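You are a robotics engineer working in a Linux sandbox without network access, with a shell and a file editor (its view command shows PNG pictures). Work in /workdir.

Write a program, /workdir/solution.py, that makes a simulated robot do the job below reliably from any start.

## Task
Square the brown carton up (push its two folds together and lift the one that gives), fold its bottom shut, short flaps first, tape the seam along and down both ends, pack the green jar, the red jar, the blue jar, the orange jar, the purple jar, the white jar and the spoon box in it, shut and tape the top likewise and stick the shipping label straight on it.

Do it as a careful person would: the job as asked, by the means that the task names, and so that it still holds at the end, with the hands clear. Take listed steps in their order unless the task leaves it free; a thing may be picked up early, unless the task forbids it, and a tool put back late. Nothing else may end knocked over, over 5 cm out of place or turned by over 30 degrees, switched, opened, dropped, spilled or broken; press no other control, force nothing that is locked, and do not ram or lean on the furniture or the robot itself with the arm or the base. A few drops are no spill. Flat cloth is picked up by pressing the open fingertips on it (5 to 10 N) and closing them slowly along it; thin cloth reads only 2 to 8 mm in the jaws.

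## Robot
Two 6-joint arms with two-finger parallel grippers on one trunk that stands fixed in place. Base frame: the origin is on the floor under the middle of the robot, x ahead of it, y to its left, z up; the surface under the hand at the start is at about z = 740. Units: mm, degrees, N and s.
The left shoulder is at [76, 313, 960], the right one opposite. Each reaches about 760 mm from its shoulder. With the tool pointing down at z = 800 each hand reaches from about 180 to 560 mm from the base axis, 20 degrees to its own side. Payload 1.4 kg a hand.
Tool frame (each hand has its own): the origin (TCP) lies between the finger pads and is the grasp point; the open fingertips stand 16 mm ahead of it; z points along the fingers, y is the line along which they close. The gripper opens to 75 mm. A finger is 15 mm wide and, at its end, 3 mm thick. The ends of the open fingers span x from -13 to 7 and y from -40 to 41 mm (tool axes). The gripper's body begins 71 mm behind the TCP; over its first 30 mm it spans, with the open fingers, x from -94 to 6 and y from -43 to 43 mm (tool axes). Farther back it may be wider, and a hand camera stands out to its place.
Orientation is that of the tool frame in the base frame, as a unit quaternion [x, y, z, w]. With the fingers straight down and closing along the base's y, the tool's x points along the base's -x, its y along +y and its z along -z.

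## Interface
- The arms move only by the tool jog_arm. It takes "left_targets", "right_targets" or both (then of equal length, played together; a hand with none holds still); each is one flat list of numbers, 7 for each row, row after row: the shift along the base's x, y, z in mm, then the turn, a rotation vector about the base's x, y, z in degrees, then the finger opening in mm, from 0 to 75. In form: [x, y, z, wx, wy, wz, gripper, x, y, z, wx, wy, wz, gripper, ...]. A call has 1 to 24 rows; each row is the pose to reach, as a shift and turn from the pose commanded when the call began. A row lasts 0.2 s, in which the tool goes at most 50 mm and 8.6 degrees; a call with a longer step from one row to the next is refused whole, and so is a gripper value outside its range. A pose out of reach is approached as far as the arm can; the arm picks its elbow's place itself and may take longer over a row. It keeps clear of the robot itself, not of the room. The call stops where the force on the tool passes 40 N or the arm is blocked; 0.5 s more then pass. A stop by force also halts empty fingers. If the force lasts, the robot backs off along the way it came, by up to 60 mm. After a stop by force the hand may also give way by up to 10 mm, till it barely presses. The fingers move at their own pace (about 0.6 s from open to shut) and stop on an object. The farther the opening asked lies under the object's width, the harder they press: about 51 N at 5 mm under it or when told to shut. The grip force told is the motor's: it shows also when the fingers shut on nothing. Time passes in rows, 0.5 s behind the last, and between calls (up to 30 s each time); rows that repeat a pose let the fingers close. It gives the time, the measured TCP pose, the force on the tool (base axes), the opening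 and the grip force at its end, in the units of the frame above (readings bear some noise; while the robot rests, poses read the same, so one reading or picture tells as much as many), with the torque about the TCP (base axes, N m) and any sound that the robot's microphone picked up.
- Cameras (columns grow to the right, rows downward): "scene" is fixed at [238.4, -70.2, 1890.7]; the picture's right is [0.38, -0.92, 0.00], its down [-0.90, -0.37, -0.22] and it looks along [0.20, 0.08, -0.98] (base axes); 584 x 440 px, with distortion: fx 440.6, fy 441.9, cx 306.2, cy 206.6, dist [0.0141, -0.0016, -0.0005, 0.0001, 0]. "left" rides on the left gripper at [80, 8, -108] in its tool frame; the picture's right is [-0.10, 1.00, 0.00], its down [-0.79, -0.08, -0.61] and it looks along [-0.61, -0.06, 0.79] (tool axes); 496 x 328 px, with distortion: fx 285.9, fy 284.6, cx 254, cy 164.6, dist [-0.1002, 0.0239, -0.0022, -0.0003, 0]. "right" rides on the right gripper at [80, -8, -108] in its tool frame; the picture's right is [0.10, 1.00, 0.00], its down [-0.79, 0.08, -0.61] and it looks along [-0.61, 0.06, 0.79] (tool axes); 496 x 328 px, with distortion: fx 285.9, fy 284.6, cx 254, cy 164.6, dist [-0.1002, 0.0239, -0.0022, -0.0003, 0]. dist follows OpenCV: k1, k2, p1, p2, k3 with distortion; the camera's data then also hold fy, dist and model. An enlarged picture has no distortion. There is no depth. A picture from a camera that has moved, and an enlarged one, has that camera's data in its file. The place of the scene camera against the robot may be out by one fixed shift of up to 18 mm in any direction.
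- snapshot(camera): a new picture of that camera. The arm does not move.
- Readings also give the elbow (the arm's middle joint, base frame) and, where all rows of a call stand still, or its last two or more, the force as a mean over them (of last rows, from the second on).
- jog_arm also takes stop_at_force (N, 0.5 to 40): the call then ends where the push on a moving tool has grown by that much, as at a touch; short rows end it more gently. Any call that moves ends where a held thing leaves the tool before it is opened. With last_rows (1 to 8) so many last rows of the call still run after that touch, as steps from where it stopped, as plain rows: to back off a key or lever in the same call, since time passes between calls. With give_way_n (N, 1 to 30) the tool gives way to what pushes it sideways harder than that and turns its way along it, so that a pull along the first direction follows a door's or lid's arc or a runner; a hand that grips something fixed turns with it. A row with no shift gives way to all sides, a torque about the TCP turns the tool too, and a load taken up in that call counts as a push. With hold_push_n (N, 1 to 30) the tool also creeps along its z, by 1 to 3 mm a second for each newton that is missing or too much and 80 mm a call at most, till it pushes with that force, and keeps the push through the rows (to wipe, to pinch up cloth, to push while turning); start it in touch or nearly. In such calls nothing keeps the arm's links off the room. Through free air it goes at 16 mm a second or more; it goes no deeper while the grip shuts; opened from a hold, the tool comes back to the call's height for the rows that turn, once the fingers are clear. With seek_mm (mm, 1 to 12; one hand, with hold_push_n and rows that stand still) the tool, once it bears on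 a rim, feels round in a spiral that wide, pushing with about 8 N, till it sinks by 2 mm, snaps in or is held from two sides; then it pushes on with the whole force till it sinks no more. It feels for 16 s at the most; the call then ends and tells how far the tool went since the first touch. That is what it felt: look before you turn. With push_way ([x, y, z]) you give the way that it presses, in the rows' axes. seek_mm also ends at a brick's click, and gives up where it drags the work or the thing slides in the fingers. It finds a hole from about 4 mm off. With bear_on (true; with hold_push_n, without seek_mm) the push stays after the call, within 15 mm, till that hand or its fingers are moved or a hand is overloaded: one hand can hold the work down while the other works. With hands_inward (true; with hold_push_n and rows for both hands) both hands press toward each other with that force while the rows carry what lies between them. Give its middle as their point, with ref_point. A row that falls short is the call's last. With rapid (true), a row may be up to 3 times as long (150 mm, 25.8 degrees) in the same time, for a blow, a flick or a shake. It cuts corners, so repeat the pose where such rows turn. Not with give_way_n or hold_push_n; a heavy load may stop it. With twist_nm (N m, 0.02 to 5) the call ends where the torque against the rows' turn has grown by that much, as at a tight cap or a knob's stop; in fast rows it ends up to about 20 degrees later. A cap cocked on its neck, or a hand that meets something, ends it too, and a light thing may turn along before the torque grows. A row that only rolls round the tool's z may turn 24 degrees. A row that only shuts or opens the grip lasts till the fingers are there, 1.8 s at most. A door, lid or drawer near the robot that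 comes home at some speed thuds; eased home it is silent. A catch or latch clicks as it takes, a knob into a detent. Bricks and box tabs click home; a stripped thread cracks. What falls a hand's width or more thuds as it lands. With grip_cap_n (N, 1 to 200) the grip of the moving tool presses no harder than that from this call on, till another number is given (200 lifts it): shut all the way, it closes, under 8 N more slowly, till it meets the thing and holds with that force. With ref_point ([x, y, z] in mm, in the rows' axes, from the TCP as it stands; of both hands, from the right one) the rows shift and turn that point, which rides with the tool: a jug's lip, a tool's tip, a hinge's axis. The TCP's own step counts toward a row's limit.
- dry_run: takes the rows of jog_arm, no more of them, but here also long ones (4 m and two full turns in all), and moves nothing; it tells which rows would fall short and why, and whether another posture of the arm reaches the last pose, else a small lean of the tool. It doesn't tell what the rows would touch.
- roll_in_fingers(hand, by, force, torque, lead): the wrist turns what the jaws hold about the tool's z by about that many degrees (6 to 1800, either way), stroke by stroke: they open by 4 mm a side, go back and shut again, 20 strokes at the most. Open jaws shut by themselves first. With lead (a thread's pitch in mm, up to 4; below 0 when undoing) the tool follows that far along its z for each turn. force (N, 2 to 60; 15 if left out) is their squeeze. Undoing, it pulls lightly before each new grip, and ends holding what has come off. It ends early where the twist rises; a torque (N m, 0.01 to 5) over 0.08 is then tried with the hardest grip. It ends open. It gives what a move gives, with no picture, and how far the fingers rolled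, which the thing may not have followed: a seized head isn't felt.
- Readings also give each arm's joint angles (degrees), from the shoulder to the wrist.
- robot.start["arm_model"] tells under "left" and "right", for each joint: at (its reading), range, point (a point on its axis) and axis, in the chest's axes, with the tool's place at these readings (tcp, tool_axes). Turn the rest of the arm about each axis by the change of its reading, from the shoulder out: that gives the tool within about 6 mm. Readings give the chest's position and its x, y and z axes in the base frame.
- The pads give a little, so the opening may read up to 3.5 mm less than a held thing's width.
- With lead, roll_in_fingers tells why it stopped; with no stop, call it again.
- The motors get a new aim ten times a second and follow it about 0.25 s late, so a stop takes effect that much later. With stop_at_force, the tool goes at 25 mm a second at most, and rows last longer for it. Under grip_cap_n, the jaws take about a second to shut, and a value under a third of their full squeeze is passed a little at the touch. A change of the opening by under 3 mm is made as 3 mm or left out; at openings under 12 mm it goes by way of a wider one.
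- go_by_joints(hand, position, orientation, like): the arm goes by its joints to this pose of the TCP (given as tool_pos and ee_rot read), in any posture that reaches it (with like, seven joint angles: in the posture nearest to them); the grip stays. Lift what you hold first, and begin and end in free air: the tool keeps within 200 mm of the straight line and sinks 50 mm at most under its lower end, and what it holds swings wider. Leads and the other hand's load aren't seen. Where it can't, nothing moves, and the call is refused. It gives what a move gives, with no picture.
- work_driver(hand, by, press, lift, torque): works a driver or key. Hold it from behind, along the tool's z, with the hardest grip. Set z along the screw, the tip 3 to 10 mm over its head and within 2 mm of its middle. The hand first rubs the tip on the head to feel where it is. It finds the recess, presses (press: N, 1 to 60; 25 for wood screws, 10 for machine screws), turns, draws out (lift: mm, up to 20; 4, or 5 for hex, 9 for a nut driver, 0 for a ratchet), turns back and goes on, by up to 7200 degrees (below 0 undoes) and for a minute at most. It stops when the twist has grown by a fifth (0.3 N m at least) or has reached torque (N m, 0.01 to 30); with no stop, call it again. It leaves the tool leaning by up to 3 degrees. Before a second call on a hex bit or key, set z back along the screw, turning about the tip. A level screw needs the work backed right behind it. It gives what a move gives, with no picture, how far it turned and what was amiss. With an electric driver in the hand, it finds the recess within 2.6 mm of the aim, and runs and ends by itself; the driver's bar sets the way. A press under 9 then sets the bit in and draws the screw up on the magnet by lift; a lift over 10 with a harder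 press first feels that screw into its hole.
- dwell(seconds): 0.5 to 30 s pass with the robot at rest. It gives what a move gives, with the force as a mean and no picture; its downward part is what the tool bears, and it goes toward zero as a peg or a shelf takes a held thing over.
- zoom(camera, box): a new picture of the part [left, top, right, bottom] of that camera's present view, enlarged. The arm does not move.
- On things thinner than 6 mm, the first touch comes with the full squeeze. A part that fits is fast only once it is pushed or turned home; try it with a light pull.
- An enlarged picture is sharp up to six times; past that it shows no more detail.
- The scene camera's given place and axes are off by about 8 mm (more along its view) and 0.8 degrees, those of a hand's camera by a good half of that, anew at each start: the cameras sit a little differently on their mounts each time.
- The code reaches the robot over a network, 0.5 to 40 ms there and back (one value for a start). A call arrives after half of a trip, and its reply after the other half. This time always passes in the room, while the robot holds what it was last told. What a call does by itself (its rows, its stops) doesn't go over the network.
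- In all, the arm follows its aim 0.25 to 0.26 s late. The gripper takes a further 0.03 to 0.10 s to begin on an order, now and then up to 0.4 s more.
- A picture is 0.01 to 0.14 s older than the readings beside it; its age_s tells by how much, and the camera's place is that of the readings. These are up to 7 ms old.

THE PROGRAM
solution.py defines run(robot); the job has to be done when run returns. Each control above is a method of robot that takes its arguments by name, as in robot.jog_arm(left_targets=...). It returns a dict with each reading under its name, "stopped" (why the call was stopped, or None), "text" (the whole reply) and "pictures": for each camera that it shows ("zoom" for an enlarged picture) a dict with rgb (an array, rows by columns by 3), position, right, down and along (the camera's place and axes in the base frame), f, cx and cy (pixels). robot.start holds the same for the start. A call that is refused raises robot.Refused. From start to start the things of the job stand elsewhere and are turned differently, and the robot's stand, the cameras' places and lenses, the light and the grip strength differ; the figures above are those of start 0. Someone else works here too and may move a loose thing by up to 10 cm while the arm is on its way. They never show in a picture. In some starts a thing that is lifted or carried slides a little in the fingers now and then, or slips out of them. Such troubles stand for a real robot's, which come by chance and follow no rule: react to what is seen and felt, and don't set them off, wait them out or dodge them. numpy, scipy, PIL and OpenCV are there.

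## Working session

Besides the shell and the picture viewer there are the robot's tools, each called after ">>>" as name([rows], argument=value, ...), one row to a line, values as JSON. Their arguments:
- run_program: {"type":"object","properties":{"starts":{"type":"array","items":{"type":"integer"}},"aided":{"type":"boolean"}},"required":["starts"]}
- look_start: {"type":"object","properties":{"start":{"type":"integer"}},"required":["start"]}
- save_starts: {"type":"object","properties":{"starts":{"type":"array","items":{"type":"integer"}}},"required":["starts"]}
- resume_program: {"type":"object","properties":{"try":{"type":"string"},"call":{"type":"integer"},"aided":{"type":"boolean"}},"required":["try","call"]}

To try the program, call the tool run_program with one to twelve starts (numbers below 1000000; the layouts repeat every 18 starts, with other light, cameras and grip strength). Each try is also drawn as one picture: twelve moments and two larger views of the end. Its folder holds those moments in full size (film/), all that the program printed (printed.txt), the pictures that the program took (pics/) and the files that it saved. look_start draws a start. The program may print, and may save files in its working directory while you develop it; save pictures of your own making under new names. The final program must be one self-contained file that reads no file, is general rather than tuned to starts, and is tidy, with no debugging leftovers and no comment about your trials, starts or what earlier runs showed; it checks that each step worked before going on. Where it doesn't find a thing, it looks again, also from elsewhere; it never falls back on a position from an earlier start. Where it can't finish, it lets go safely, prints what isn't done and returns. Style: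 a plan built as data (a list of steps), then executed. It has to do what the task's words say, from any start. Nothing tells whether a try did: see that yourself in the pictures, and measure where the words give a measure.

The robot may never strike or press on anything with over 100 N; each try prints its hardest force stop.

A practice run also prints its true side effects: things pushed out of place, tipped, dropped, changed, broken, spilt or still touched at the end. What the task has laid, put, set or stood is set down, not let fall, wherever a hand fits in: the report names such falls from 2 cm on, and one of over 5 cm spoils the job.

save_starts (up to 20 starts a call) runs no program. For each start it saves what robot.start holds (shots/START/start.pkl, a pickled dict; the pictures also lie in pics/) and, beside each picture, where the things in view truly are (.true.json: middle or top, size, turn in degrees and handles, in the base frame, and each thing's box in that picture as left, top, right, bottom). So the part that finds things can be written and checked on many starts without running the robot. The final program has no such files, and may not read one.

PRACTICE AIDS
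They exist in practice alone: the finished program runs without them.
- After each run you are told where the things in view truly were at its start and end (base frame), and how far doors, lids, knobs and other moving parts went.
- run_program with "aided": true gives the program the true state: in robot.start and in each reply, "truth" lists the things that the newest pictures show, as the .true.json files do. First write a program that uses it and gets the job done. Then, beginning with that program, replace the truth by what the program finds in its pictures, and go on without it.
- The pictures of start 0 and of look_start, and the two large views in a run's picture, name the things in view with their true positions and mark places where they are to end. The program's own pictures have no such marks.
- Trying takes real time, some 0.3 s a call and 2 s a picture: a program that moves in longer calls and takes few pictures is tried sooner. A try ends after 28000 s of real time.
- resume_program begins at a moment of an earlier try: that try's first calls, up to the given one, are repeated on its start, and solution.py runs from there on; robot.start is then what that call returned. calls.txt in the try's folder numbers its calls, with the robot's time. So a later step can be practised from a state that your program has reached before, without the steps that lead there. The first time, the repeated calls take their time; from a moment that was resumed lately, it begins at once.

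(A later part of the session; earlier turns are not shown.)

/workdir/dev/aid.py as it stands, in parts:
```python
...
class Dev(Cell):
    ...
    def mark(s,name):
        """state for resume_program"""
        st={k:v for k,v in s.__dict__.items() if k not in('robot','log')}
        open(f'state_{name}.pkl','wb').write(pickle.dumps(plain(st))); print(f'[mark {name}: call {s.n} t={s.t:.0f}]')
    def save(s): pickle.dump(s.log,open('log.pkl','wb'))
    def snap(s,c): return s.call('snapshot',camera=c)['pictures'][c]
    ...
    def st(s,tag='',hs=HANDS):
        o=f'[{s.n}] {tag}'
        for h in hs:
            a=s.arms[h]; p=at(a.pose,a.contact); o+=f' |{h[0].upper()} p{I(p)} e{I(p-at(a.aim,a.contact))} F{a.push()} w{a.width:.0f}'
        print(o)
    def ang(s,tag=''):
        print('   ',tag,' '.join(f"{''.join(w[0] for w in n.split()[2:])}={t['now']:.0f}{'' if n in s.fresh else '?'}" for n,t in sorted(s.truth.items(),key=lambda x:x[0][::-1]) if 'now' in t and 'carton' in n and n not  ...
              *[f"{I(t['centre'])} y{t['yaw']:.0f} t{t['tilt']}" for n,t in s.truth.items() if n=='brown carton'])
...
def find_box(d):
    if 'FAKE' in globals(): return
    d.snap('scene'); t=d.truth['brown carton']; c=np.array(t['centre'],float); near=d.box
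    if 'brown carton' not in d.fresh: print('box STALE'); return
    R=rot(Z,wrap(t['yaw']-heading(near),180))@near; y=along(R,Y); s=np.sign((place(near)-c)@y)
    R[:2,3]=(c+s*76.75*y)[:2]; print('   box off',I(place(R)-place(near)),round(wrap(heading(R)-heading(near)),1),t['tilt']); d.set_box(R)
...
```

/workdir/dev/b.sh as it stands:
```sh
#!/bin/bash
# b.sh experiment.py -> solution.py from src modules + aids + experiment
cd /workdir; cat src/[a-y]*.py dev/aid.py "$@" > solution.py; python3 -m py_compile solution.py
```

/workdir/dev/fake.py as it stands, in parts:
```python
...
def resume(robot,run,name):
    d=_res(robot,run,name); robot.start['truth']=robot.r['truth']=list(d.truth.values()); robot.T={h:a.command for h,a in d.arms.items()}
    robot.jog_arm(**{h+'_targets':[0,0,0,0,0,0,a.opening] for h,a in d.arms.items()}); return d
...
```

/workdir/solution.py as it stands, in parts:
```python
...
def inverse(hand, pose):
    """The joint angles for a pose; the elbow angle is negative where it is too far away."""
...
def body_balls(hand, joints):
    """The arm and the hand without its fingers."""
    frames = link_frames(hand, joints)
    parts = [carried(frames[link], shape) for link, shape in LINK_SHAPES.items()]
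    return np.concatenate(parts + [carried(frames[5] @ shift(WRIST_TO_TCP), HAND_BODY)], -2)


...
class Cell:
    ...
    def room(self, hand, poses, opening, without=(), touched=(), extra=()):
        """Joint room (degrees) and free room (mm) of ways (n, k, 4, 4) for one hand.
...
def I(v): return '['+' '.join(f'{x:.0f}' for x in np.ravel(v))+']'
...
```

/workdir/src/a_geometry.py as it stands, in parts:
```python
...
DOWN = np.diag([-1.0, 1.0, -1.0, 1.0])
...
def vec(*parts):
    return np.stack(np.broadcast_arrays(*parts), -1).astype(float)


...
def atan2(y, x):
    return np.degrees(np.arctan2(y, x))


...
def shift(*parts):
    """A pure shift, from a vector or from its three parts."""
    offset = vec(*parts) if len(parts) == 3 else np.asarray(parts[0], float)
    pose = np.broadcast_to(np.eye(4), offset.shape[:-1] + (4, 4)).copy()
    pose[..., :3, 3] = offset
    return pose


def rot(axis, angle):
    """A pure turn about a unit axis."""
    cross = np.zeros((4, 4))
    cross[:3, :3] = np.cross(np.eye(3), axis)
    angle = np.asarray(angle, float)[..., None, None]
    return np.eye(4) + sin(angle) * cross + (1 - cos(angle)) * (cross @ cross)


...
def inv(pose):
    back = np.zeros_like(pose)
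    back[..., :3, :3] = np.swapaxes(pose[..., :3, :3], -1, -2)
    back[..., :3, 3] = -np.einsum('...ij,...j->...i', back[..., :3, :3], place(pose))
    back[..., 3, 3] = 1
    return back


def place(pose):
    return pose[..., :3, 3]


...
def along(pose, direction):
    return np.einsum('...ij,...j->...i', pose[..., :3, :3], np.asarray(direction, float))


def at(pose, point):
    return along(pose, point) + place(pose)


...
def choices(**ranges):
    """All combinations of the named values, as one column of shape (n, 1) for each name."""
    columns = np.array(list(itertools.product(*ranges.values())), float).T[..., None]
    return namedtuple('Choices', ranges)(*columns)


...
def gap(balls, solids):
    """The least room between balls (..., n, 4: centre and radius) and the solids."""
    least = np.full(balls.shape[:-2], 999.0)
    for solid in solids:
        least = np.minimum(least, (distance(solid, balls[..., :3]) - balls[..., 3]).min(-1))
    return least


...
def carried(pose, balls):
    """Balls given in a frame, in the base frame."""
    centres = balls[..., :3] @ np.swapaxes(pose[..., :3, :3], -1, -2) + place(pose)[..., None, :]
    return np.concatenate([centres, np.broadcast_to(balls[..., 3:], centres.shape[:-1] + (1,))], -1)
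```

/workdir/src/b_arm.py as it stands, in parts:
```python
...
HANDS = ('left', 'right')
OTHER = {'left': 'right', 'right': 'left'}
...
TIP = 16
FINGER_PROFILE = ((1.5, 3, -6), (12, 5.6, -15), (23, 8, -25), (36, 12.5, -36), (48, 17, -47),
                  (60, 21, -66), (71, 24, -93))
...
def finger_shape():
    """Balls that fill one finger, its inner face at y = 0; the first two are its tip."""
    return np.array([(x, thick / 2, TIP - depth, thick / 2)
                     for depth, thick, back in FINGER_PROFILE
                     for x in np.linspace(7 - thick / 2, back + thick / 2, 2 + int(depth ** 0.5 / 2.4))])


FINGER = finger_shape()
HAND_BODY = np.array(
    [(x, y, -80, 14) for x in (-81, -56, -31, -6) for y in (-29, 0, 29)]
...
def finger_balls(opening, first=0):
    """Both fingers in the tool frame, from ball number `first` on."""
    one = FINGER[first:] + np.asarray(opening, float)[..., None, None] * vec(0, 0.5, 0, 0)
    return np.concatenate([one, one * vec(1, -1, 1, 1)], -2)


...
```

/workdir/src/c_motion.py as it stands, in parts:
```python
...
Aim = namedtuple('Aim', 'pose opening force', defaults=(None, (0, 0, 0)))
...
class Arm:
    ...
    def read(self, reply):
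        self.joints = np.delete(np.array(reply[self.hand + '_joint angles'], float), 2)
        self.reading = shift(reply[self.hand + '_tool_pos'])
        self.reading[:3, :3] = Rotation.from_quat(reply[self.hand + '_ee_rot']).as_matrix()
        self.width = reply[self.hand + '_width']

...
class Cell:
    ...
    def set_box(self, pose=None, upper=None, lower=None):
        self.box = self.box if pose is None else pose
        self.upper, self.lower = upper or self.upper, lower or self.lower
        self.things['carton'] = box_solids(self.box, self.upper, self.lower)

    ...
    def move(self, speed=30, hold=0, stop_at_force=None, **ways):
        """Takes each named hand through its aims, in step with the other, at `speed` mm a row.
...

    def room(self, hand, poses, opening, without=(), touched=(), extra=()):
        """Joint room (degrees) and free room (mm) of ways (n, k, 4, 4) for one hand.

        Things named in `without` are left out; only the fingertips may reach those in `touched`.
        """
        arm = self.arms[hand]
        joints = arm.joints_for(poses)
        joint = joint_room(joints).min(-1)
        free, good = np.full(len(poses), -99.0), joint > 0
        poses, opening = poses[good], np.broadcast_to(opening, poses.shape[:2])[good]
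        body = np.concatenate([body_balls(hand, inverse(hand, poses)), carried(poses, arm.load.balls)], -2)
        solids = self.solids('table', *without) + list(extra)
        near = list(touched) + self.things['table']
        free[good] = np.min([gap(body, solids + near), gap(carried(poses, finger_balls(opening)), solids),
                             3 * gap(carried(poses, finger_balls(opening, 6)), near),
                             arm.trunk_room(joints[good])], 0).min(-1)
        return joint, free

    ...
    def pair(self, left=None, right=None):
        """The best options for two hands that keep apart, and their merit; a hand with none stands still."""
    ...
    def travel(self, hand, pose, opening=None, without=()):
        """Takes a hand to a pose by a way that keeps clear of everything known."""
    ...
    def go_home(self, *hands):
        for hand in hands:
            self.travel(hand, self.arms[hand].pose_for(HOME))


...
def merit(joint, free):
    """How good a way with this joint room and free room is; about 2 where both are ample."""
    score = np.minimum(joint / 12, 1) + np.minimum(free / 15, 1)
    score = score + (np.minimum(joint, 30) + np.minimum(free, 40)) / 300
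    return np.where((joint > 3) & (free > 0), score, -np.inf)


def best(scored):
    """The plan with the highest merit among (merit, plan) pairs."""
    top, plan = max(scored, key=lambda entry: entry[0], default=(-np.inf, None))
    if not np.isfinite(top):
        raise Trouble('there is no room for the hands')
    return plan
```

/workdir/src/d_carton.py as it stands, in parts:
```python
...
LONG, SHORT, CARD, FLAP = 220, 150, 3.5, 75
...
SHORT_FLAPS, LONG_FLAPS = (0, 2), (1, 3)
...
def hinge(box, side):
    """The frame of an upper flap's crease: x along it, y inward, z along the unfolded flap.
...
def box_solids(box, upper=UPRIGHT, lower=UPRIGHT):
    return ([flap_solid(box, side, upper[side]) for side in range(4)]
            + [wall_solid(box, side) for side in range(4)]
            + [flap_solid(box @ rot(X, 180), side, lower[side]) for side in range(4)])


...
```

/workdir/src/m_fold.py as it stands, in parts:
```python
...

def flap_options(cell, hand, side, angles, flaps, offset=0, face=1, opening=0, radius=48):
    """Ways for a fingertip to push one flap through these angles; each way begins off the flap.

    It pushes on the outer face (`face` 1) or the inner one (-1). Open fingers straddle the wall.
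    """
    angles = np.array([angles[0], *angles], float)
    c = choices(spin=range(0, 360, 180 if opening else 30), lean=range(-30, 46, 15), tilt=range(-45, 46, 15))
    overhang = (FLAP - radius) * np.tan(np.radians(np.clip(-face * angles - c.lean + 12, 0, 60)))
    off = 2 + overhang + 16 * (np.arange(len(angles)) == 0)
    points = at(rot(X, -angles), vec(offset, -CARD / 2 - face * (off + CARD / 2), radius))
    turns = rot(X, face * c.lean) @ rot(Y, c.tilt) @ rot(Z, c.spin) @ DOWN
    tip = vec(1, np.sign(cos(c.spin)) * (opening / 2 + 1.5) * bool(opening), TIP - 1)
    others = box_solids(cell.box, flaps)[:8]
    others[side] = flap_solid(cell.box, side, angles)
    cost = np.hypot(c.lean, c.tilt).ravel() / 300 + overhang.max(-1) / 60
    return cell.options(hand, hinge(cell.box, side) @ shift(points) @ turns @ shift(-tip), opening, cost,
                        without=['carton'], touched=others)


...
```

```bash
cd /workdir; cat dev/x5.py dev/x7.py dev/x8.py dev/x9.py; for r in 032 033 034 035; do echo "--- $r"; awk '/^def run/{p=1} p' runs/${r}_start6/solution.py; done
```

```text
def run(robot):
    d=resume(robot,'027','yaw')
    try:
        box=true_box(d,1)
        def rep(tag,N):
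            r=d.call('dwell',seconds=.6); print(tag,*[f"{h} n={-np.array(r[h+'_mean force'])@N[h]:.1f}" for h in HANDS],end=''); d.ang()
        for pair,A,fl,F,how in((SHORT_FLAPS,(0,15,30,50,70,90,110,130,145,160),(0,0,0,0),(0,3,4,4,4,4,4,4,4,4),dict(opening=62,radius=46)),(LONG_FLAPS,(0,8,16,25,35,45,60,75,90),(90,0,90,0),(0,2,4,5,5,5,5,4,4),dict(radius=58))):
            sides=sides_by_hand(box,pair); d.things['carton']=box_solids(box,fl)
            t0=time.time(); O=plan_flaps(d,box,sides,A,fl,**how); P={h:O[h].way for h in HANDS}; W={h:along(hinge(box,sides[h])@rot(X,-np.array((0,)+A)),Y) for h in HANDS}
            print({h:(O[h].merit.round(2),P[h][0][:3,2],P[h][0][:3,0]) for h in HANDS},time.time()-t0)
            for h in HANDS: d.travel(h,P[h][0],O[h].opening[0])
            for i in range(1,len(A)+1):
                d.move(speed=12,**{h:Aim(P[h][i],None,F[i-1]*W[h][i]) for h in HANDS})
                if i>2: rep(A[i-1],{h:W[h][i] for h in HANDS})
            d.call('dwell',seconds=2); rep('held',{h:W[h][i] for h in HANDS}); d.zoom_at(place(box),400)
            back=range(i-1,5,-1) if pair==SHORT_FLAPS else range(i-1,4,-1)
            d.move(speed=12,**{h:[Aim(P[h][j]) for j in back] for h in HANDS}); 
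            d.move(speed=15,hold=3,**{h:[Aim(shift(0,0,60)@d.arms[h].aim)] for h in HANDS}); d.ang('rest'); box=true_box(d,1)
        d.things['carton']=box_solids(box,(90,50,90,50)); d.go_home(*HANDS); d.zoom_at(place(box),400); d.ang()
        d.mark('long')
    finally: d.save()
def run(robot):
    d=resume(robot,'029','long')
    try:
        d.things['robot']=Cell(robot).things['robot']; d.things.pop('mount')
        d.things['feeder']=[block(on_table(483,-465),(-57,-55,0),(105,55,76))]
        gun=true_gun(d); d.things['gun']=gun_solids(gun); d.gun0=gun; print(d.truth['red tape gun'])
        spot=plan_gun_turn(d,gun,20); print(I(place(spot)),heading(spot))
        d.grasp=gun_grasp(0,0); take_gun(d,gun,d.grasp); d.zoom_at(place(gun)+vec(80,0,50),330); gun_now(d,'lifted')
        lay_gun(d,spot,d.grasp); d.snap('scene'); print(d.truth['red tape gun']); d.mark('laid')
        gun=true_gun(d) if 'FAKE' not in globals() else spot; d.spot=gun
        d.grasp=gun_grasp(1,20); take_gun(d,gun,d.grasp); d.zoom_at(place(gun)+vec(80,50,50),330); d.snap('right'); gun_now(d,'lifted'); d.st()
        box=true_box(d,1); seam=box@shift(0,0,49); G,N=tape_way(seam); print(I(place(seam)),heading(seam)); print([int(x) for x in joint_room(d.arms['right'].joints_for(G@d.grasp))])
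        d.travel('right',shift(0,0,40)@G[0]@d.grasp); d.snap('scene'); gun_now(d,'ready'); d.snap('right'); d.st(); d.mark('held')
    finally: d.save()
def run(robot):
    d=resume(robot,'035','taped'); L,R=d.arms['left'],d.arms['right']
    try:
        lab=shift(483,-465,815); d.things['feeder']=feeder_solids(lab); box=true_box(d,1); seam=box@shift(0,0,49); top=[block(seam,(-113,-78,-90),(113,78,0))]
        c,G=label_pinches(); line=shift(28-57,0,2); goal=seam@shift(0,33,0)
        j,f=d.room('right',lab@line@G@shift(0,0,vec(-40,-20,0)),20,without=['feeder'],touched=d.things['feeder'])
        h=vec(80,55,36,18,2); lay=goal@shift(57-np.sqrt(86**2-np.minimum(h,55)**2),0,h)
        j2,f2=d.room('right',lay@G,10,without=['carton'],touched=top); m=merit(j,f)+merit(j2,f2)-c.dip.ravel()/40-np.abs(c.swing.ravel())/200
        n=m.argmax(); print([int(v[n,0]) for v in c],I((j[n],f[n],j2[n],f2[n]))); g=G[n,0]; P=lab@line@g; W=lay@g
        def show(tag,size=200):
            r=d.call('dwell',seconds=.6); d.zoom_at(at(R.pose,(0,0,40)),size); t=d.truth['shipping label']; print(tag,t['centre'],I(at(inv(seam),t['centre'])),t['yaw'],t['tilt'],t['foot_top_z'],'' if t['name'] in d.fresh else 'STALE',r['right_mean force'],r['right_width'])
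        Q=shift(0,0,815-at(P,TIP*Z)[2])@P; d.travel('right',shift(-35,0,0)@Q,26); d.move(speed=10,hold=1,right=[Aim(Q),Aim(P)])
        d.grip('right',0); show('shut')
        d.move(speed=10,hold=1,right=[Aim(shift(-5,0,12)@P),Aim(shift(-30,0,100)@P)]); show('up')
        R.load=Load(0,0*Z,carried(inv(g)@rot(Y,c.dip[n,0]+10),np.array([(x,y,0,15) for x in(20,55,90) for y in(-28,28)],float)))
        d.travel('right',W[0]); show('over'); d.mark('label')
        d.move(speed=8,hold=1,right=Aim(W[1])); show('touch')
        d.move(speed=6,hold=1,right=[Aim(w) for w in W[2:]]); show('laid'); d.mark('lay')
        d.grip('right',8); show('open')
        d.move(speed=6,hold=1,right=Aim(shift(along(goal,(-25,0,4)))@W[-1])); show('out')
        d.move(speed=15,hold=1,right=Aim(shift(along(goal,(-60,0,50)))@W[-1])); show('away',300); d.mark('away')
    finally: d.save()
def run(robot):
    d=resume(robot,'035','taped')
    try:
        d.box=true_box(d,1); d.upper=SHUT; d.lower=UPRIGHT; d.set_box(); find_items(d)
        d.things['feeder']=feeder_solids(shift(483,-465,815))
        carry(d,on_table(385,-40,90)@shift(0,0,HALF_FLAT)); find_box(d)
        carry(d,on_table(385,-40,90)@shift(0,0,78.5)@rot(X,90)); find_box(d)
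        carry(d,on_table(385,-10,90)@shift(0,0,49)@rot(X,180)); d.set_box(d.box@rot(X,180),d.lower,d.upper); find_box(d); d.ang()
        d.mark('flipped')
        push_flaps(d,SHORT_FLAPS,(0,-15,-30,-50,-75,-95),4,face=-1,radius=55); d.go_home(*HANDS); find_box(d); d.ang(); d.zoom_at(place(d.box),400)
        d.mark('spread')
    finally: d.save()
--- 032
def run(robot):
    d=resume(robot,'031','held'); L,R=d.arms['left'],d.arms['right']
    try:
        if 'FAKE' not in globals(): L.command=shift(10,-11.5,0)@L.command; R.command=shift(-8,8,0)@R.command
        box=true_box(d,1); seam=box@shift(0,0,49); G,N=tape_way(seam); P=G@d.grasp; R.contact=at(inv(d.grasp),ROLLER)
        def rep(tag,pic=True):
            r=d.call('dwell',seconds=.6); p=at(inv(seam)@R.pose,R.contact); Gn=inv(seam)@R.pose@inv(d.grasp)
            print(tag,'roller',I(p),'e',I(atan2(-Gn[2,0],-Gn[0,0])),'axis',I(100*Gn[:3,2]),'F',along(inv(seam),R.push()),'felt',along(inv(seam),-np.array(r['right_mean force'])-4.6*Z),'L',r['left_mean force'],end='')
            if pic: d.zoom_at(at(R.pose,R.contact),230)
            d.ang()
        o=best((o.merit,o) for o in press_options(d,seam,[(80,0)],44,R.balls(P[:7]))); print(o.merit,o.way[-1][:3,2])
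        d.travel('left',o.way[0],44); d.move(speed=12,left=[Aim(o.way[1],44,-6*Z),Aim(o.way[2],44,-10*Z),Aim(o.way[3],44,-14*Z)]); print(d.press('left',-Z,19)); d.st(); d.snap('left')
        d.move(speed=15,hold=1,right=Aim(P[0])); rep('0'); gun_now(d)
        F=3.5
        d.move(speed=8,hold=1,right=[Aim(P[1]),Aim(P[1],None,F*N[1])]); rep('1'); d.mark('touch')
        d.move(speed=8,hold=1,right=[Aim(P[k],None,F*N[k]) for k in(2,)]); rep('2')
        d.move(speed=8,hold=1,right=[Aim(P[k],None,F*N[k]) for k in(3,4,5)]); rep('5')
        d.move(speed=10,hold=1,right=[Aim(P[k],None,F*N[k]) for k in(6,)]); rep('6'); d.snap('left'); gun_now(d); d.mark('half')
    finally: d.save()
--- 033
def run(robot):
    d=resume(robot,'032','touch'); L,R=d.arms['left'],d.arms['right']
    try:
        box=true_box(d,1); seam=box@shift(0,0,49); G,N=tape_way(seam); P=G@d.grasp
        for i,F in enumerate((5.5,7.5,10)):
            d.move(speed=8,hold=5,right=[Aim(shift(0,0,12*i)@P[1],None,F*N[1])]); tape_rep(d,seam,F,0)
            d.move(speed=6,hold=1,right=[Aim(shift(0,0,12*i+12)@P[1],None,F*N[1])]); tape_rep(d,seam,F,160)
        F=8
        d.move(speed=8,hold=1,right=[Aim(P[k],None,F*N[k]) for k in(2,3,4,5)]); tape_rep(d,seam,5)
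        d.move(speed=10,hold=1,right=[Aim(P[k],None,F*N[k]) for k in(6,)]); tape_rep(d,seam,6); gun_now(d); d.mark('half')
    finally: d.save()
--- 034
def run(robot):
    d=resume(robot,'033','half'); L,R=d.arms['left'],d.arms['right']
    try:
        box=true_box(d,1); seam=box@shift(0,0,49); G,N=tape_way(seam); P=G@d.grasp; T=np.cross(N,along(seam,Y)); print(T[6],along(seam,X))
        F=6.5; D=1.5
        A=lambda k,F=F,D=D:Aim(P[k],None,F*N[k]+D*T[k])
        d.move(speed=10,hold=1,right=Aim(shift(45*T[6])@P[6],None,F*N[6]+D*T[6])); tape_rep(d,seam,'s5')
        d.move(speed=12,left=[Aim(None,None,-8*Z),Aim(shift(0,0,10)@L.aim),Aim(shift(0,0,50)@shift(40*T[6])@L.aim)]); tape_rep(d,seam,'let go')
        d.things['carton']=box_solids(box,SHUT)
        t0=time.time(); o=best((o.merit,o) for o in press_options(d,seam,[(x,y) for x in(-70,0,60) for y in(-50,50)],0,R.balls(P[8:]))); print(o.merit,o.way[-1][:3,2],I(at(inv(seam)@o.way[-1],TIP*Z)),time.time()-t0)
        d.go_home('left')
        d.move(speed=10,hold=1,right=[A(7),A(8)]); tape_rep(d,seam,8); d.mark('end')
        d.travel('left',o.way[0],0); d.move(speed=12,left=[Aim(o.way[2]),Aim(o.way[3],0,-8*Z)]); print(d.press('left',-Z,16)); d.mark('anchor')
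        d.move(speed=8,hold=1,right=[A(9),A(10),A(11)]); tape_rep(d,seam,11)
        d.move(speed=8,hold=1,right=[A(12)]); tape_rep(d,seam,12); d.mark('down')
        d.move(speed=8,hold=1,right=[A(13,4,0)]); tape_rep(d,seam,13)
        d.move(speed=8,hold=1,right=[A(14,0,0)]); tape_rep(d,seam,14); d.snap('left'); d.mark('cut')
    finally: d.save()
--- 035
def run(robot):
    d=resume(robot,'034','cut'); L,R=d.arms['left'],d.arms['right']
    try:
        box=true_box(d,1); d.things['carton']=box_solids(box,SHUT); R.contact=TIP*Z
        d.move(speed=12,left=[Aim(None),Aim(shift(0,0,40)@L.aim)]); d.go_home('left'); d.move(speed=15,right=Aim(shift(0,0,110)@R.aim))
        lay_gun(d,d.spot,d.grasp); d.snap('scene'); print(d.truth['red tape gun'],I(place(d.spot))); d.go_home('right')
        d.mark('taped')
        peek(d,'left',at(box,(113,0,10)),along(box,(-1,0,-.6)),230); d.go_home('left')
        peek(d,'right',at(box,(-113,0,10)),along(box,(1,0,-.9)),230)
        peek(d,'right',vec(680,-100,860),vec(1,0,-.6),330); d.call('zoom',camera='right',box=[100,0,400,200])
    finally: d.save()
```

```bash
cd /workdir; python3 - <<'E'
s=open('src/m_fold.py').read()
i=s.index("def flap_options(")
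s=s[:i]+'''def flap_ways(box, side, angles, offset=0, face=1, jaws=(0, 0), radius=48):
    """Ways for a fingertip to push one flap through these angles, and their costs; each begins off the flap.

    It pushes on the outer face (`face` 1) or the inner one (-1). `jaws` leads from it to the other
    fingertip, along the crease and inward.
    """
    flaps = rot(X, -np.array([angles[0], *angles], float))
    opening = np.hypot(*jaws)
    c = choices(spin=range(0, 360, 180 if opening else 30), lean=range(-30, 46, 15), tilt=range(-45, 46, 15))
    finger = vec(1, np.where(c.spin < 180, -1, 1), 1)
    edges = finger * (FINGER_EDGES + opening / 2 * Y)
    edges = edges if opening else np.concatenate([edges, edges * vec(1, -1, 1)], 1)
    skin = -CARD * (face > 0)
    poses = (shift(at(flaps, (offset, skin, radius))) @ rot(X, face * c.lean) @ rot(Y, c.tilt)
             @ rot(Z, c.spin + atan2(-jaws[0], jaws[1])) @ DOWN @ shift(-finger * vec(1, opening / 2, TIP)))
    local = at((inv(flaps) @ poses)[:, :, None], edges[:, None])
    sunk = np.where(local[..., 2] < FLAP, face * (local[..., 1] - skin), 0).max(-1)
    back = sunk + 16 * (np.arange(len(flaps)) == 0)
    cost = np.hypot(c.lean, c.tilt).ravel() / 300 + sunk.max(-1) / 60
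    return hinge(box, side) @ shift(-face * back[..., None] * along(flaps, Y)) @ poses, cost


def flap_options(cell, hand, poses, opening, cost, moving, own):
    """The feasible ones of such ways, with the flaps `moving` by them, the hand's `own` among these."""
    solids = box_solids(cell.box, [moving.get(side, angle) for side, angle in enumerate(cell.upper)])[:8]
    return cell.options(hand, poses, opening, cost, without=['carton'], pushed=[solids[side] for side in own],
                        touched=[solid for side, solid in enumerate(solids) if side not in own])


def sides_by_hand(box, sides):
    """Which of two opposite flaps each hand takes."""
    left_first = place(hinge(box, sides[0]))[1] > place(hinge(box, sides[1]))[1]
    return dict(zip(HANDS, sides if left_first else sides[::-1]))


def plan_flaps(cell, pair, angles, **how):
    """Ways for both hands to push two opposite flaps at once, in line with each other."""
    moving, plans = {side: np.array([angles[0], *angles]) for side in pair}, []
    for offset in (0, -35, 35):
        options = {}
        for hand, side in sides_by_hand(cell.box, pair).items():
            poses, cost = flap_ways(cell.box, side, angles, offset if side < 2 else -offset, **how)
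            options[hand] = flap_options(cell, hand, poses, np.hypot(*how.get('jaws', (0, 0))), cost, moving, [side])
        score, ways = cell.pair(**options)
        plans.append((score - abs(offset) / 150, ways))
    return max(plans, key=lambda plan: plan[0])


def flap_aims(cell, side, poses, angles, force):
    """The aims that take a flap through these angles; it resists more the farther it is bent."""
    angles = np.array(angles, float)
    face = np.sign(angles[-1] - angles[0])
    pushes = face * force * np.clip(face * (angles - cell.upper[side]) / 35, 0, 1)
    normals = along(hinge(cell.box, side) @ rot(X, -angles), Y)
    return [Aim(pose, None, push * normal) for pose, push, normal in zip(poses, pushes, normals)]


def push_flaps(cell, pair, angles, force, **how):
    """Both hands push two opposite flaps through these angles, and let them spring back."""
    sides, ways = sides_by_hand(cell.box, pair), best([plan_flaps(cell, pair, angles, **how)])
    for hand in HANDS:
        cell.travel(hand, ways[hand].way[0], ways[hand].opening[0])
    cell.move(speed=12, hold=6, **{hand: flap_aims(cell, sides[hand], ways[hand].way[1:], angles, force)
                                   for hand in HANDS})
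    cell.st('pushed'); cell.ang()
    rest = 0.57 * angles[-1]
    back = [k + 1 for k, angle in enumerate(angles) if abs(angle) > abs(rest) - 15][::-1]
    cell.move(speed=14, **{hand: [*map(Aim, ways[hand].way[back]), Aim(shift(0, 0, 60) @ ways[hand].way[back[-1]])]
                           for hand in HANDS})
    cell.set_box(upper=[rest if side in pair else angle for side, angle in enumerate(cell.upper)])


# Stages of tipping a long flap over with the outer finger: the flap's angle, how far from the
# crease the finger meets it, how far it stands off, and the hand's tilt.
TIPPING = ((0, 6, 12, 6), (8, 12, 0, 10), (22, 32, 0, 24), (35, 42, 0, 28), (50, 48, 0, 26), (65, 50, 0, 19),
           (78, 50, 0, 11), (90, 50, 0, 3))


def plan_tuck(cell, angles):
    """Ways for both hands to fold the short flaps, one of them astride a long flap that it then tips over."""
    sides, plans = sides_by_hand(cell.box, SHORT_FLAPS), []
    angle, radius, off, tilt = np.array(TIPPING, float).T
    folding = np.array([angles[0], *angles] + [90] * len(angle))
    for hand, long in itertools.product(HANDS, LONG_FLAPS):
        own, other = sides[hand], sides[OTHER[hand]]
        moving = {own: folding, other: folding, long: np.r_[np.zeros(len(angles) + 1), angle]}
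        crease = hinge(cell.box, long)
        toward = np.sign(at(inv(hinge(cell.box, own)), place(crease))[0])
        poses, cost = flap_ways(cell.box, own, angles, 22 * toward, jaws=(75 * toward, 0))
        down = inv(crease) @ poses[:, -1:]
        outer = vec(1, -37.5 * np.sign(down[..., 1, 1]), TIP)
        tips = at(rot(X, -angle), vec(at(down, outer)[..., 0], -CARD - off, radius))
        tipping = crease @ shift(tips) @ rot(X, -tilt) @ shift(-at(down, outer)) @ down
        astride = flap_options(cell, hand, np.concatenate([poses, tipping], 1), 75,
                               cost + 5 * np.abs(down[:, 0, 2, 1]), moving, [own, long])
        poses, cost = flap_ways(cell.box, other, angles, 30 * toward)
        holding = flap_options(cell, OTHER[hand], poses[:, np.minimum(range(len(folding)), len(angles))], 0,
                               cost, moving, [other])
        score, ways = cell.pair(**{hand: astride, OTHER[hand]: holding})
        plans.append((score, (hand, long, ways)))
    return max(plans, key=lambda plan: plan[0])


def tuck_flaps(cell):
    """Folds the short flaps over the goods and traps them under one long flap."""
    angles = [cell.upper[0], -30, -10, 15, 40, 65, 85, 96]
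    astride, long, ways = best([plan_tuck(cell, angles)])
    print(astride, long, [(ways[h].merit.round(2), ways[h].way[0][:3, 2], ways[h].way[0][:3, 0]) for h in HANDS])
    for hand in HANDS:
        cell.travel(hand, ways[hand].way[0], ways[hand].opening[0])
    aims = {hand: flap_aims(cell, side, ways[hand].way[1:], angles, 3.5)
            for hand, side in sides_by_hand(cell.box, SHORT_FLAPS).items()}
    cell.move(speed=12, hold=1, **{h: a[:4] for h, a in aims.items()}); cell.st(); cell.snap('scene'); cell.ang()
    cell.move(speed=12, hold=1, **{h: a[4:] for h, a in aims.items()}); cell.st(); cell.snap('scene'); cell.ang()
    tipping = flap_aims(cell, long, ways[astride].way[-len(TIPPING):], [stage[0] for stage in TIPPING], 6)
    for aim in tipping:
        cell.move(speed=10, hold=1, **{astride: aim._replace(force=aim.force - 2 * Z)}); cell.st(); cell.snap('scene'); cell.ang()
    cell.move(speed=14, **{hand: [Aim(None), Aim(shift(0, 0, 85) @ ways[hand].way[-1])] for hand in HANDS})
    cell.set_box(upper=[90 if side in SHORT_FLAPS else 51 * (side == long) for side in range(4)])
'''
open('src/m_fold.py','w').write(s)
s=open('src/b_arm.py').read()
s=s.replace('''FINGER = finger_shape()
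''','''def finger_edges():
    """Points along the four edges of one finger."""
    depths, thick, back = np.array(FINGER_PROFILE).T
    return np.array([(x, y, TIP - depth) for depth in range(0, 72, 4)
                     for x in (7, np.interp(depth, depths, back)) for y in (0, np.interp(depth, depths, thick))])


FINGER, FINGER_EDGES = finger_shape(), finger_edges()
''')
open('src/b_arm.py','w').write(s)
s=open('src/c_motion.py').read()
s=s.replace("without=(), touched=(), extra=()):","without=(), touched=(), pushed=()):")
s=s.replace("""Things named in `without` are left out; only the fingertips may reach those in `touched`.""","""Things named in `without` are left out. The fingertips may reach the solids in `touched`,
        the whole fingers those in `pushed`.""")
s=s.replace("solids = self.solids('table', *without) + list(extra)","solids = self.solids('table', *without)")
s=s.replace("np.min([gap(body, solids + near), gap(carried(poses, finger_balls(opening)), solids),","np.min([gap(body, [*solids, *near, *pushed]), gap(carried(poses, finger_balls(opening)), solids),")
open('src/c_motion.py','w').write(s)
E
cat > dev/x13.py <<'E'
def run(robot):
    d=resume(robot,'047','packed'); d.n=378
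    try:
        t0=time.time(); tuck_flaps(d); print(time.time()-t0); d.go_home(*HANDS); find_box(d); d.ang(); d.mark('tucked')
        push_flaps(d,LONG_FLAPS,(0,8,16,25,35,45,60,75,90),5,radius=58); d.go_home(*HANDS); find_box(d); d.ang(); d.mark('shut')
    finally: d.save()
E
dev/b.sh dev/x13.py && timeout 500 python3 dev/fake.py 6 2>&1 | grep -v '^\[\|lw=' | tail -20
```

```text
left 3 [(np.float64(-0.26), array([-0.3, -0.7, -0.7]), array([-0.1, -0.7,  0.7])), (np.float64(1.58), array([ 0.3,  0.7, -0.7]), array([-0.8,  0.6,  0.2]))]
3.526115894317627
```

```bash
cd /workdir; cat > dev/t27.py <<'E'
import sys; sys.path.insert(0,'/workdir')
from solution import *
import solution as S
d=resume(None,'047','packed')
_o=S.flap_options
def fo(cell,hand,poses,opening,cost,moving,own):
    solids = box_solids(cell.box, [moving.get(side, angle) for side, angle in enumerate(cell.upper)])[:8]
    if opening:
        j,f=cell.room(hand,poses,opening,without=['carton'], pushed=[solids[side] for side in own],touched=[solid for side, solid in enumerate(solids) if side not in own])
        print(hand,own)
        for n in range(3,len(poses),7):
            if j[n]<0: continue
            B=body_balls(hand,inverse(hand,poses[n])); F=carried(poses[n],finger_balls(75,6))
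            print('  ',poses[n,0,:3,2],poses[n,0,:3,0],I([j[n],f[n]]),round(cost[n],2),'body',I([gap(B,[s]).min() for s in solids[:4]]),'fing',I([gap(F,[s]).min() for s in solids]))
    return _o(cell,hand,poses,opening,cost,moving,own)
S.flap_options=fo
print(plan_tuck(d,[d.upper[0], -30, -10, 15, 40, 65, 85, 96])[0])
E
python3 dev/t27.py
```

```text
left [0, 1]
   [-0.  -0.5 -0.9] [-0.1 -0.9  0.5] [1 -21] 0.41 body [49 -1 151 4] fing [1 -2 111 -7 10 17 186 17]
   [-0.1 -0.7 -0.7] [-0.1 -0.7  0.7] [4 -4] 0.56 body [45 10 162 14] fing [-6 -3 114 -1 -0 10 189 12]
   [-0.  -0.3 -1. ] [ 0.1  1.  -0.3] [8 -40] 1.89 body [-12 5 98 4] fing [-10 -2 71 -13 37 27 124 26]
   [-0.  -0.5 -0.9] [ 0.1  0.9 -0.5] [20 -37] 1.88 body [13 0 121 4] fing [-7 -2 89 -12 36 28 151 26]
   [-0.1 -0.7 -0.7] [ 0.1  0.7 -0.7] [32 -39] 0.79 body [46 4 144 5] fing [-2 -2 97 -13 27 28 171 23]
left [0, 3]
   [ 0.   0.3 -1. ] [0.1 1.  0.3] [6 -32] 1.87 body [-14 3 51 -13] fing [-11 -10 25 -2 -11 22 73 18]
   [ 0.  0. -1.] [0.1 1.  0. ] [20 -34] 1.82 body [-18 5 75 5] fing [-12 -11 48 -2 8 25 97 25]
   [-0.  -0.3 -1. ] [ 0.1  1.  -0.3] [31 -40] 1.89 body [-12 4 98 5] fing [-10 -13 71 -2 37 26 124 27]
   [-0.  -0.5 -0.9] [ 0.1  0.9 -0.5] [33 -37] 1.88 body [13 4 121 0] fing [-7 -12 89 -2 36 26 151 28]
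   [-0.1 -0.7 -0.7] [ 0.1  0.7 -0.7] [32 -39] 0.79 body [46 5 144 4] fing [-2 -13 97 -2 27 23 171 28]
   [-0.  -0.5 -0.9] [-0.1 -0.9  0.5] [4 -21] 0.41 body [49 4 151 -1] fing [1 -7 111 -2 10 17 186 17]
   [-0.1 -0.7 -0.7] [-0.1 -0.7  0.7] [7 -4] 0.56 body [45 14 162 10] fing [-6 -1 114 -3 -0 12 189 10]
right [2, 1]
   [ 0.  0. -1.] [-0.1 -1.   0. ] [5 -34] 1.82 body [75 5 -18 5] fing [48 -2 -12 -11 97 25 8 25]
   [ 0.   0.3 -1. ] [-0.1 -1.  -0.3] [18 -40] 1.89 body [98 5 -12 4] fing [71 -2 -10 -13 124 27 37 26]
   [ 0.   0.5 -0.9] [-0.1 -0.9 -0.5] [22 -37] 1.88 body [121 0 13 4] fing [89 -2 -7 -12 151 28 36 26]
   [ 0.1  0.7 -0.7] [-0.1 -0.7 -0.7] [24 -39] 0.79 body [144 4 46 5] fing [97 -2 -2 -13 171 28 27 23]
right [2, 3]
   [ 0.1  0.7 -0.7] [0.1 0.7 0.7] [1 -4] 0.56 body [162 14 45 10] fing [114 -1 -6 -3 189 12 -0 10]
   [-0.  -0.3 -1. ] [-0.1 -1.   0.3] [10 -32] 1.87 body [51 3 -14 -13] fing [25 -10 -11 -2 73 22 -11 19]
   [ 0.  0. -1.] [-0.1 -1.   0. ] [25 -34] 1.82 body [75 5 -18 5] fing [48 -11 -12 -2 97 25 8 25]
   [ 0.   0.3 -1. ] [-0.1 -1.  -0.3] [36 -40] 1.89 body [98 4 -12 5] fing [71 -13 -10 -2 124 26 37 27]
   [ 0.   0.5 -0.9] [-0.1 -0.9 -0.5] [34 -37] 1.88 body [121 4 13 0] fing [89 -12 -7 -2 151 26 36 28]
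   [ 0.1  0.7 -0.7] [-0.1 -0.7 -0.7] [24 -39] 0.79 body [144 5 46 4] fing [97 -13 -2 -2 171 23 27 28]
1.3208050965432072
```

```bash
cd /workdir; sed -i 's/moving, \[own, long\])/moving, [own, *LONG_FLAPS])/' src/m_fold.py; dev/b.sh dev/x13.py && timeout 500 python3 dev/fake.py 6 2>&1 | grep -v '^\[\|lw=' | tail -20
```

```text
left 1 [(np.float64(0.59), array([-0.1, -0.7, -0.7]), array([ 0.1,  0.7, -0.7])), (np.float64(1.67), array([ 0.3,  0.7, -0.7]), array([-0.8,  0.6,  0.2]))]
3.2246017456054688
```

>>> resume_program(try="047_start6", call=378, aided=true)

```text
start 6: the program crashed; ended at 743 s after 29 calls; force stops 1, the hardest at 46 N; side effects: carton back is still touched; carton front top is still touched; picture: runs/048_start6/film.png
truly, at the start (base frame, mm): brown carton middle [373.0, 5.0, 742.0], turned -90.0 degrees; green jar middle [244.0, 161.0, 768.0], turned 162.0 degrees; brown carton inside top [333.0, 5.0, 818.0], turned -90.0 degrees; red jar middle [242.0, 236.0, 768.0], turned 97.0 degrees; blue jar middle [449.0, 180.0, 768.0], turned 134.0 degrees; orange jar middle [317.0, 239.0, 768.0], turned -89.0 degrees; purple jar middle [575.0, 93.0, 768.0], turned -171.0 degrees; white jar middle [446.0, 279.0, 768.0], turned -28.0 degrees; spoon box middle [600.0, 204.0, 756.0], turned 100.0 degrees; shipping label middle [483.0, -465.0, 815.0], turned -90.0 degrees; brown carton front bottom flap middle [289.0, 5.0, 742.0], turned to 0.0 degrees (shut 90.0, open 0.0); brown carton left bottom flap middle [293.0, 40.0, 748.0], turned to 0.0 degrees (shut 90.0, open 0.0); brown carton back bottom flap middle [289.0, -145.0, 751.0], turned to 0.0 degrees (shut 90.0, open 0.0); brown carton left wall middle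 [373.0, 40.0, 748.0], turned to 2.0 degrees (shut 90.0, open 0.0); brown carton back wall middle [373.0, -145.0, 751.0], turned to 178.0 degrees (shut 90.0, open 0.0); brown carton right bottom flap middle [293.0, -180.0, 744.0], turned to -0.0 degrees (shut 90.0, open 0.0)
truly, at the end (base frame, mm): brown carton middle [456.0, -34.0, 787.0], turned -105.0 degrees; green jar middle [371.0, 76.0, 775.0], turned 141.0 degrees; red jar middle [428.0, 57.0, 775.0], turned -59.0 degrees; blue jar middle [355.0, 27.0, 775.0], turned -15.0 degrees; orange jar middle [416.0, 11.0, 775.0], turned 121.0 degrees; spoon box middle [363.0, -86.0, 763.0], turned -15.0 degrees; shipping label middle [483.0, -465.0, 815.0], turned -90.0 degrees; brown carton front top flap middle [453.0, -34.0, 871.0], turned to 4.0 degrees (shut 90.0, open 0.0); brown carton back top flap middle [309.0, 3.0, 871.0], turned to 3.5 degrees (shut 90.0, open 0.0); brown carton back wall middle [307.0, 4.0, 787.0], turned to 90.4 degrees (shut 90.0, open 0.0); brown carton left top flap middle [402.0, 63.0, 851.0], turned to 54.6 degrees (shut 90.0, open 0.0); brown carton right top flap middle [361.0, -94.0, 852.0], turned to 52.4 degrees (shut 90.0, open 0.0); brown carton left wall middle [410.0, 93.0, 787.0], turned to 89.6 degrees (shut 90.0, open 0.0); brown carton right wall middle [353.0, -123.0, 787.0], turned to 89.6 degrees (shut 90.0, open 0.0); leaflet middle [737.0, -80.0, 873.0], turned -90.0 degrees; red tape gun middle [375.0, -319.0, 769.0], turned 42.0 degrees
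truly, parts that move: brown carton front bottom flap turns from 90 (shut) to 0 (open) degrees: 0 at the start, 0 to 90.1 on the way, 90.1 at the end; brown carton left bottom flap turns from 90 (shut) to 0 (open) degrees: 0 at the start, 0 to 89.8 on the way, 89.7 at the end; brown carton back bottom flap turns from 90 (shut) to 0 (open) degrees: 0 at the start, 0 to 90 on the way, 90 at the end; brown carton left wall turns from 90 (shut) to 0 (open) degrees: 2 at the start, 2 to 89.6 on the way, 89.6 at the end; brown carton back wall turns from 90 (shut) to 0 (open) degrees: 178 at the start, 90.4 to 178 on the way, 90.4 at the end; brown carton right bottom flap turns from 90 (shut) to 0 (open) degrees: -0 at the start, -0 to -0 on the way, -0 at the end; brown carton left top flap turns from 90 (shut) to 0 (open) degrees: -50.7 at the start, -50.7 to 95.5 on the way, 54.6 at the end; brown carton front top flap turns from 90 (shut) to 0 (open) degrees: -1.5 at the start, -1.5 to 4 on the way, 4 at the end
0? fbf=90? btf=14 ltf=95 rtf=91 [450 -30 787] y-103 t90
[393]  |L p[358 55 845] e[8 5 -7] F[ 2.9 -1.4 -3.3] w75 |R p[377 -78 830] e[0 -2 -3] F[ 0.1  1.  -4.1] w0
     lw=90 rw=90 bbf=90? lbf=90? rbf=90? fbf=90? btf=16 ltf=95 rtf=91 [454 -32 787] y-105 t90
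[395]  |L p[360 54 844] e[-1 5 -4] F[ 3.2 -0.6 -5.2] w75 |R p[377 -78 830] e[0 -2 -3] F[-0.1  0.1 -3.5] w0
     lw=90 rw=90 bbf=90? lbf=90? rbf=90? fbf=90? btf=15 ltf=93 rtf=91 [454 -32 787] y-105 t90
[397]  |L p[357 54 838] e[-10 6 -4] F[ 3.  -0.5 -5.5] w75 |R p[377 -78 830] e[0 -2 -3] F[-0.1  0.1 -3.5] w0
     lw=90 rw=90 bbf=90? lbf=90? rbf=90? fbf=90? btf=10 ltf=96 rtf=92 [454 -32 787] y-105 t90
[399]  |L p[354 54 834] e[-15 6 -2] F[  2.6  -3.2 -10.7] w75 |R p[377 -78 830] e[0 -2 -3] F[-0.1  0.1 -3.5] w0
     lw=90 rw=90 bbf=90? lbf=90? rbf=90? fbf=90? btf=4 ltf=94 rtf=92 [454 -32 787] y-105 t90
39.34319305419922
   box off [30 -2 0] -10.0 90
     lw=90 rw=90 bbf=90? lbf=90? rbf=90? fbf=90? btf=3? ltf=55 rtf=52 [456 -33 787] y-105 t90
[mark tucked: call 404 t=729]
[407] ['stopped in row 14 (left hand): the force on the tool passed its limit at 46 N (the readings are from after the stop); the commanded pose is now the me']
Traceback (most recent call last):
  File "solution.py", line 1335, in run
    push_flaps(d,LONG_FLAPS,(0,8,16,25,35,45,60,75,90),5,radius=58); d.go_home(*HANDS); find_box(d); d.ang(); d.mark('shut')
    ~~~~~~~~~~^^^^^^^^^^^^^^^^^^^^^^^^^^^^^^^^^^^^^^^^^^^^^^^^^^^^^
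  File "solution.py", line 903, in push_flaps
    cell.move(speed=12, hold=6, **{hand: flap_aims(cell, sides[hand], ways[hand].way[1:], angles, force)
    ~~~~~~~~~^^^^^^^^^^^^^^^^^^^^^^^^^^^^^^^^^^^^^^^^^^^^^^^^^^^^^^^^^^^^^^^^^^^^^^^^^^^^^^^^^^^^^^^^^^^
  File "solution.py", line 433, in move
    return self.play(rows + rows[-1:] * hold, stop_at_force)
           ~~~~~~~~~^^^^^^^^^^^^^^^^^^^^^^^^^^^^^^^^^^^^^^^^
  File "solution.py", line 464, in play
    raise Trouble(reply['stopped'] or 'an arm fell short of its aim')
<run_path>.Trouble: stopped in row 14 (left hand): the force on the tool passed its limit at 46 N (the readings are from after the stop); the commanded pose is now the measured one
```

```bash
cd /workdir; head -24 runs/048_start6/printed.txt | cut -c1-200; ls runs/048_start6/pics; cd runs/048_start6/pics; python3 - <<'E'
import cv2,glob,numpy as np
fs=sorted(glob.glob('*_scene.png'))[:9]
ims=[cv2.resize(cv2.imread(f)[60:330,150:450],None,fx=1.4,fy=1.4) for f in fs]
cv2.imwrite('/workdir/pics/m.png',np.vstack([np.hstack(ims[i:i+3]) for i in (0,3,6)]))
E
```

```text
left 1 [(np.float64(0.59), array([-0.1, -0.7, -0.7]), array([ 0.1,  0.7, -0.7])), (np.float64(1.67), array([ 0.3,  0.7, -0.7]), array([-0.8,  0.6,  0.2]))]
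[381]  |L p[300 95 881] e[-1 -2 1] F[ 0.3 -2.8 -1.4] w75 |R p[373 -118 877] e[-0 0 -2] F[-0.5  0.2  0.5] w0
     lw=90 rw=90 bbf=90? lbf=90? rbf=90? fbf=90? ltf=17 rtf=13 [428 -18 787] y-95 t90
[383]  |L p[298 56 834] e[-0 2 -1] F[ 0.7 -0.6 -3.7] w75 |R p[377 -78 830] e[-0 -2 -3] F[ 0.1  1.  -4. ] w0
     lw=90 rw=90 bbf=90? lbf=90 rbf=90? fbf=90? ltf=91 rtf=92 [428 -18 787] y-95 t90
[385]  |L p[306 53 839] e[2 -1 1] F[-0.3 -0.2 -2.7] w75 |R p[377 -78 830] e[-0 -2 -3] F[ 0.1  1.  -4. ] w0
     lw=90 rw=90 bbf=90? lbf=90 rbf=90? fbf=90? ltf=90 rtf=92 [428 -18 787] y-95 t90
[387]  |L p[319 52 841] e[1 -0 -0] F[ 1.5  0.5 -0.8] w75 |R p[377 -78 830] e[0 -2 -3] F[ 0.1  1.  -4. ] w0
     lw=90 rw=90 bbf=90? lbf=90 rbf=90? fbf=90? btf=6 ltf=90 rtf=92 [428 -18 787] y-95 t90
[389]  |L p[332 55 846] e[7 3 -5] F[2.9 0.3 0.4] w75 |R p[377 -78 830] e[0 -2 -3] F[ 0.1  1.  -4.1] w0
     lw=90 rw=90 bbf=90? lbf=90 rbf=90? fbf=90? btf=13 ltf=93 rtf=92 [438 -22 787] y-99 t90
[391]  |L p[350 54 846] e[13 3 -8] F[ 2.9 -0.4 -1. ] w75 |R p[377 -78 830] e[0 -2 -3] F[ 0.1  1.  -4.1] w0
     lw=90 rw=90 bbf=90? lbf=90? rbf=90? fbf=90? btf=14 ltf=95 rtf=91 [450 -30 787] y-103 t90
[393]  |L p[358 55 845] e[8 5 -7] F[ 2.9 -1.4 -3.3] w75 |R p[377 -78 830] e[0 -2 -3] F[ 0.1  1.  -4.1] w0
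     lw=90 rw=90 bbf=90? lbf=90? rbf=90? fbf=90? btf=16 ltf=95 rtf=91 [454 -32 787] y-105 t90
[395]  |L p[360 54 844] e[-1 5 -4] F[ 3.2 -0.6 -5.2] w75 |R p[377 -78 830] e[0 -2 -3] F[-0.1  0.1 -3.5] w0
     lw=90 rw=90 bbf=90? lbf=90? rbf=90? fbf=90? btf=15 ltf=93 rtf=91 [454 -32 787] y-105 t90
[397]  |L p[357 54 838] e[-10 6 -4] F[ 3.  -0.5 -5.5] w75 |R p[377 -78 830] e[0 -2 -3] F[-0.1  0.1 -3.5] w0
     lw=90 rw=90 bbf=90? lbf=90? rbf=90? fbf=90? btf=10 ltf=96 rtf=92 [454 -32 787] y-105 t90
[399]  |L p[354 54 834] e[-15 6 -2] F[  2.6  -3.2 -10.7] w75 |R p[377 -78 830] e[0 -2 -3] F[-0.1  0.1 -3.5] w0
     lw=90 rw=90 bbf=90? lbf=90? rbf=90? fbf=90? btf=4 ltf=94 rtf=92 [454 -32 787] y-105 t90
39.34319305419922
   box off [30 -2 0] -10.0 90
     lw=90 rw=90 bbf=90? lbf=90? rbf=90? fbf=90? btf=3? ltf=55 rtf=52 [456 -33 787] y-105 t90
446_scene.json
446_scene.png
448_scene.json
448_scene.png
450_scene.json
450_scene.png
452_scene.json
452_scene.png
454_scene.json
454_scene.png
456_scene.json
456_scene.png
458_scene.json
458_scene.png
460_scene.json
460_scene.png
462_scene.json
462_scene.png
464_scene.json
464_scene.png
468_scene.json
468_scene.png
```

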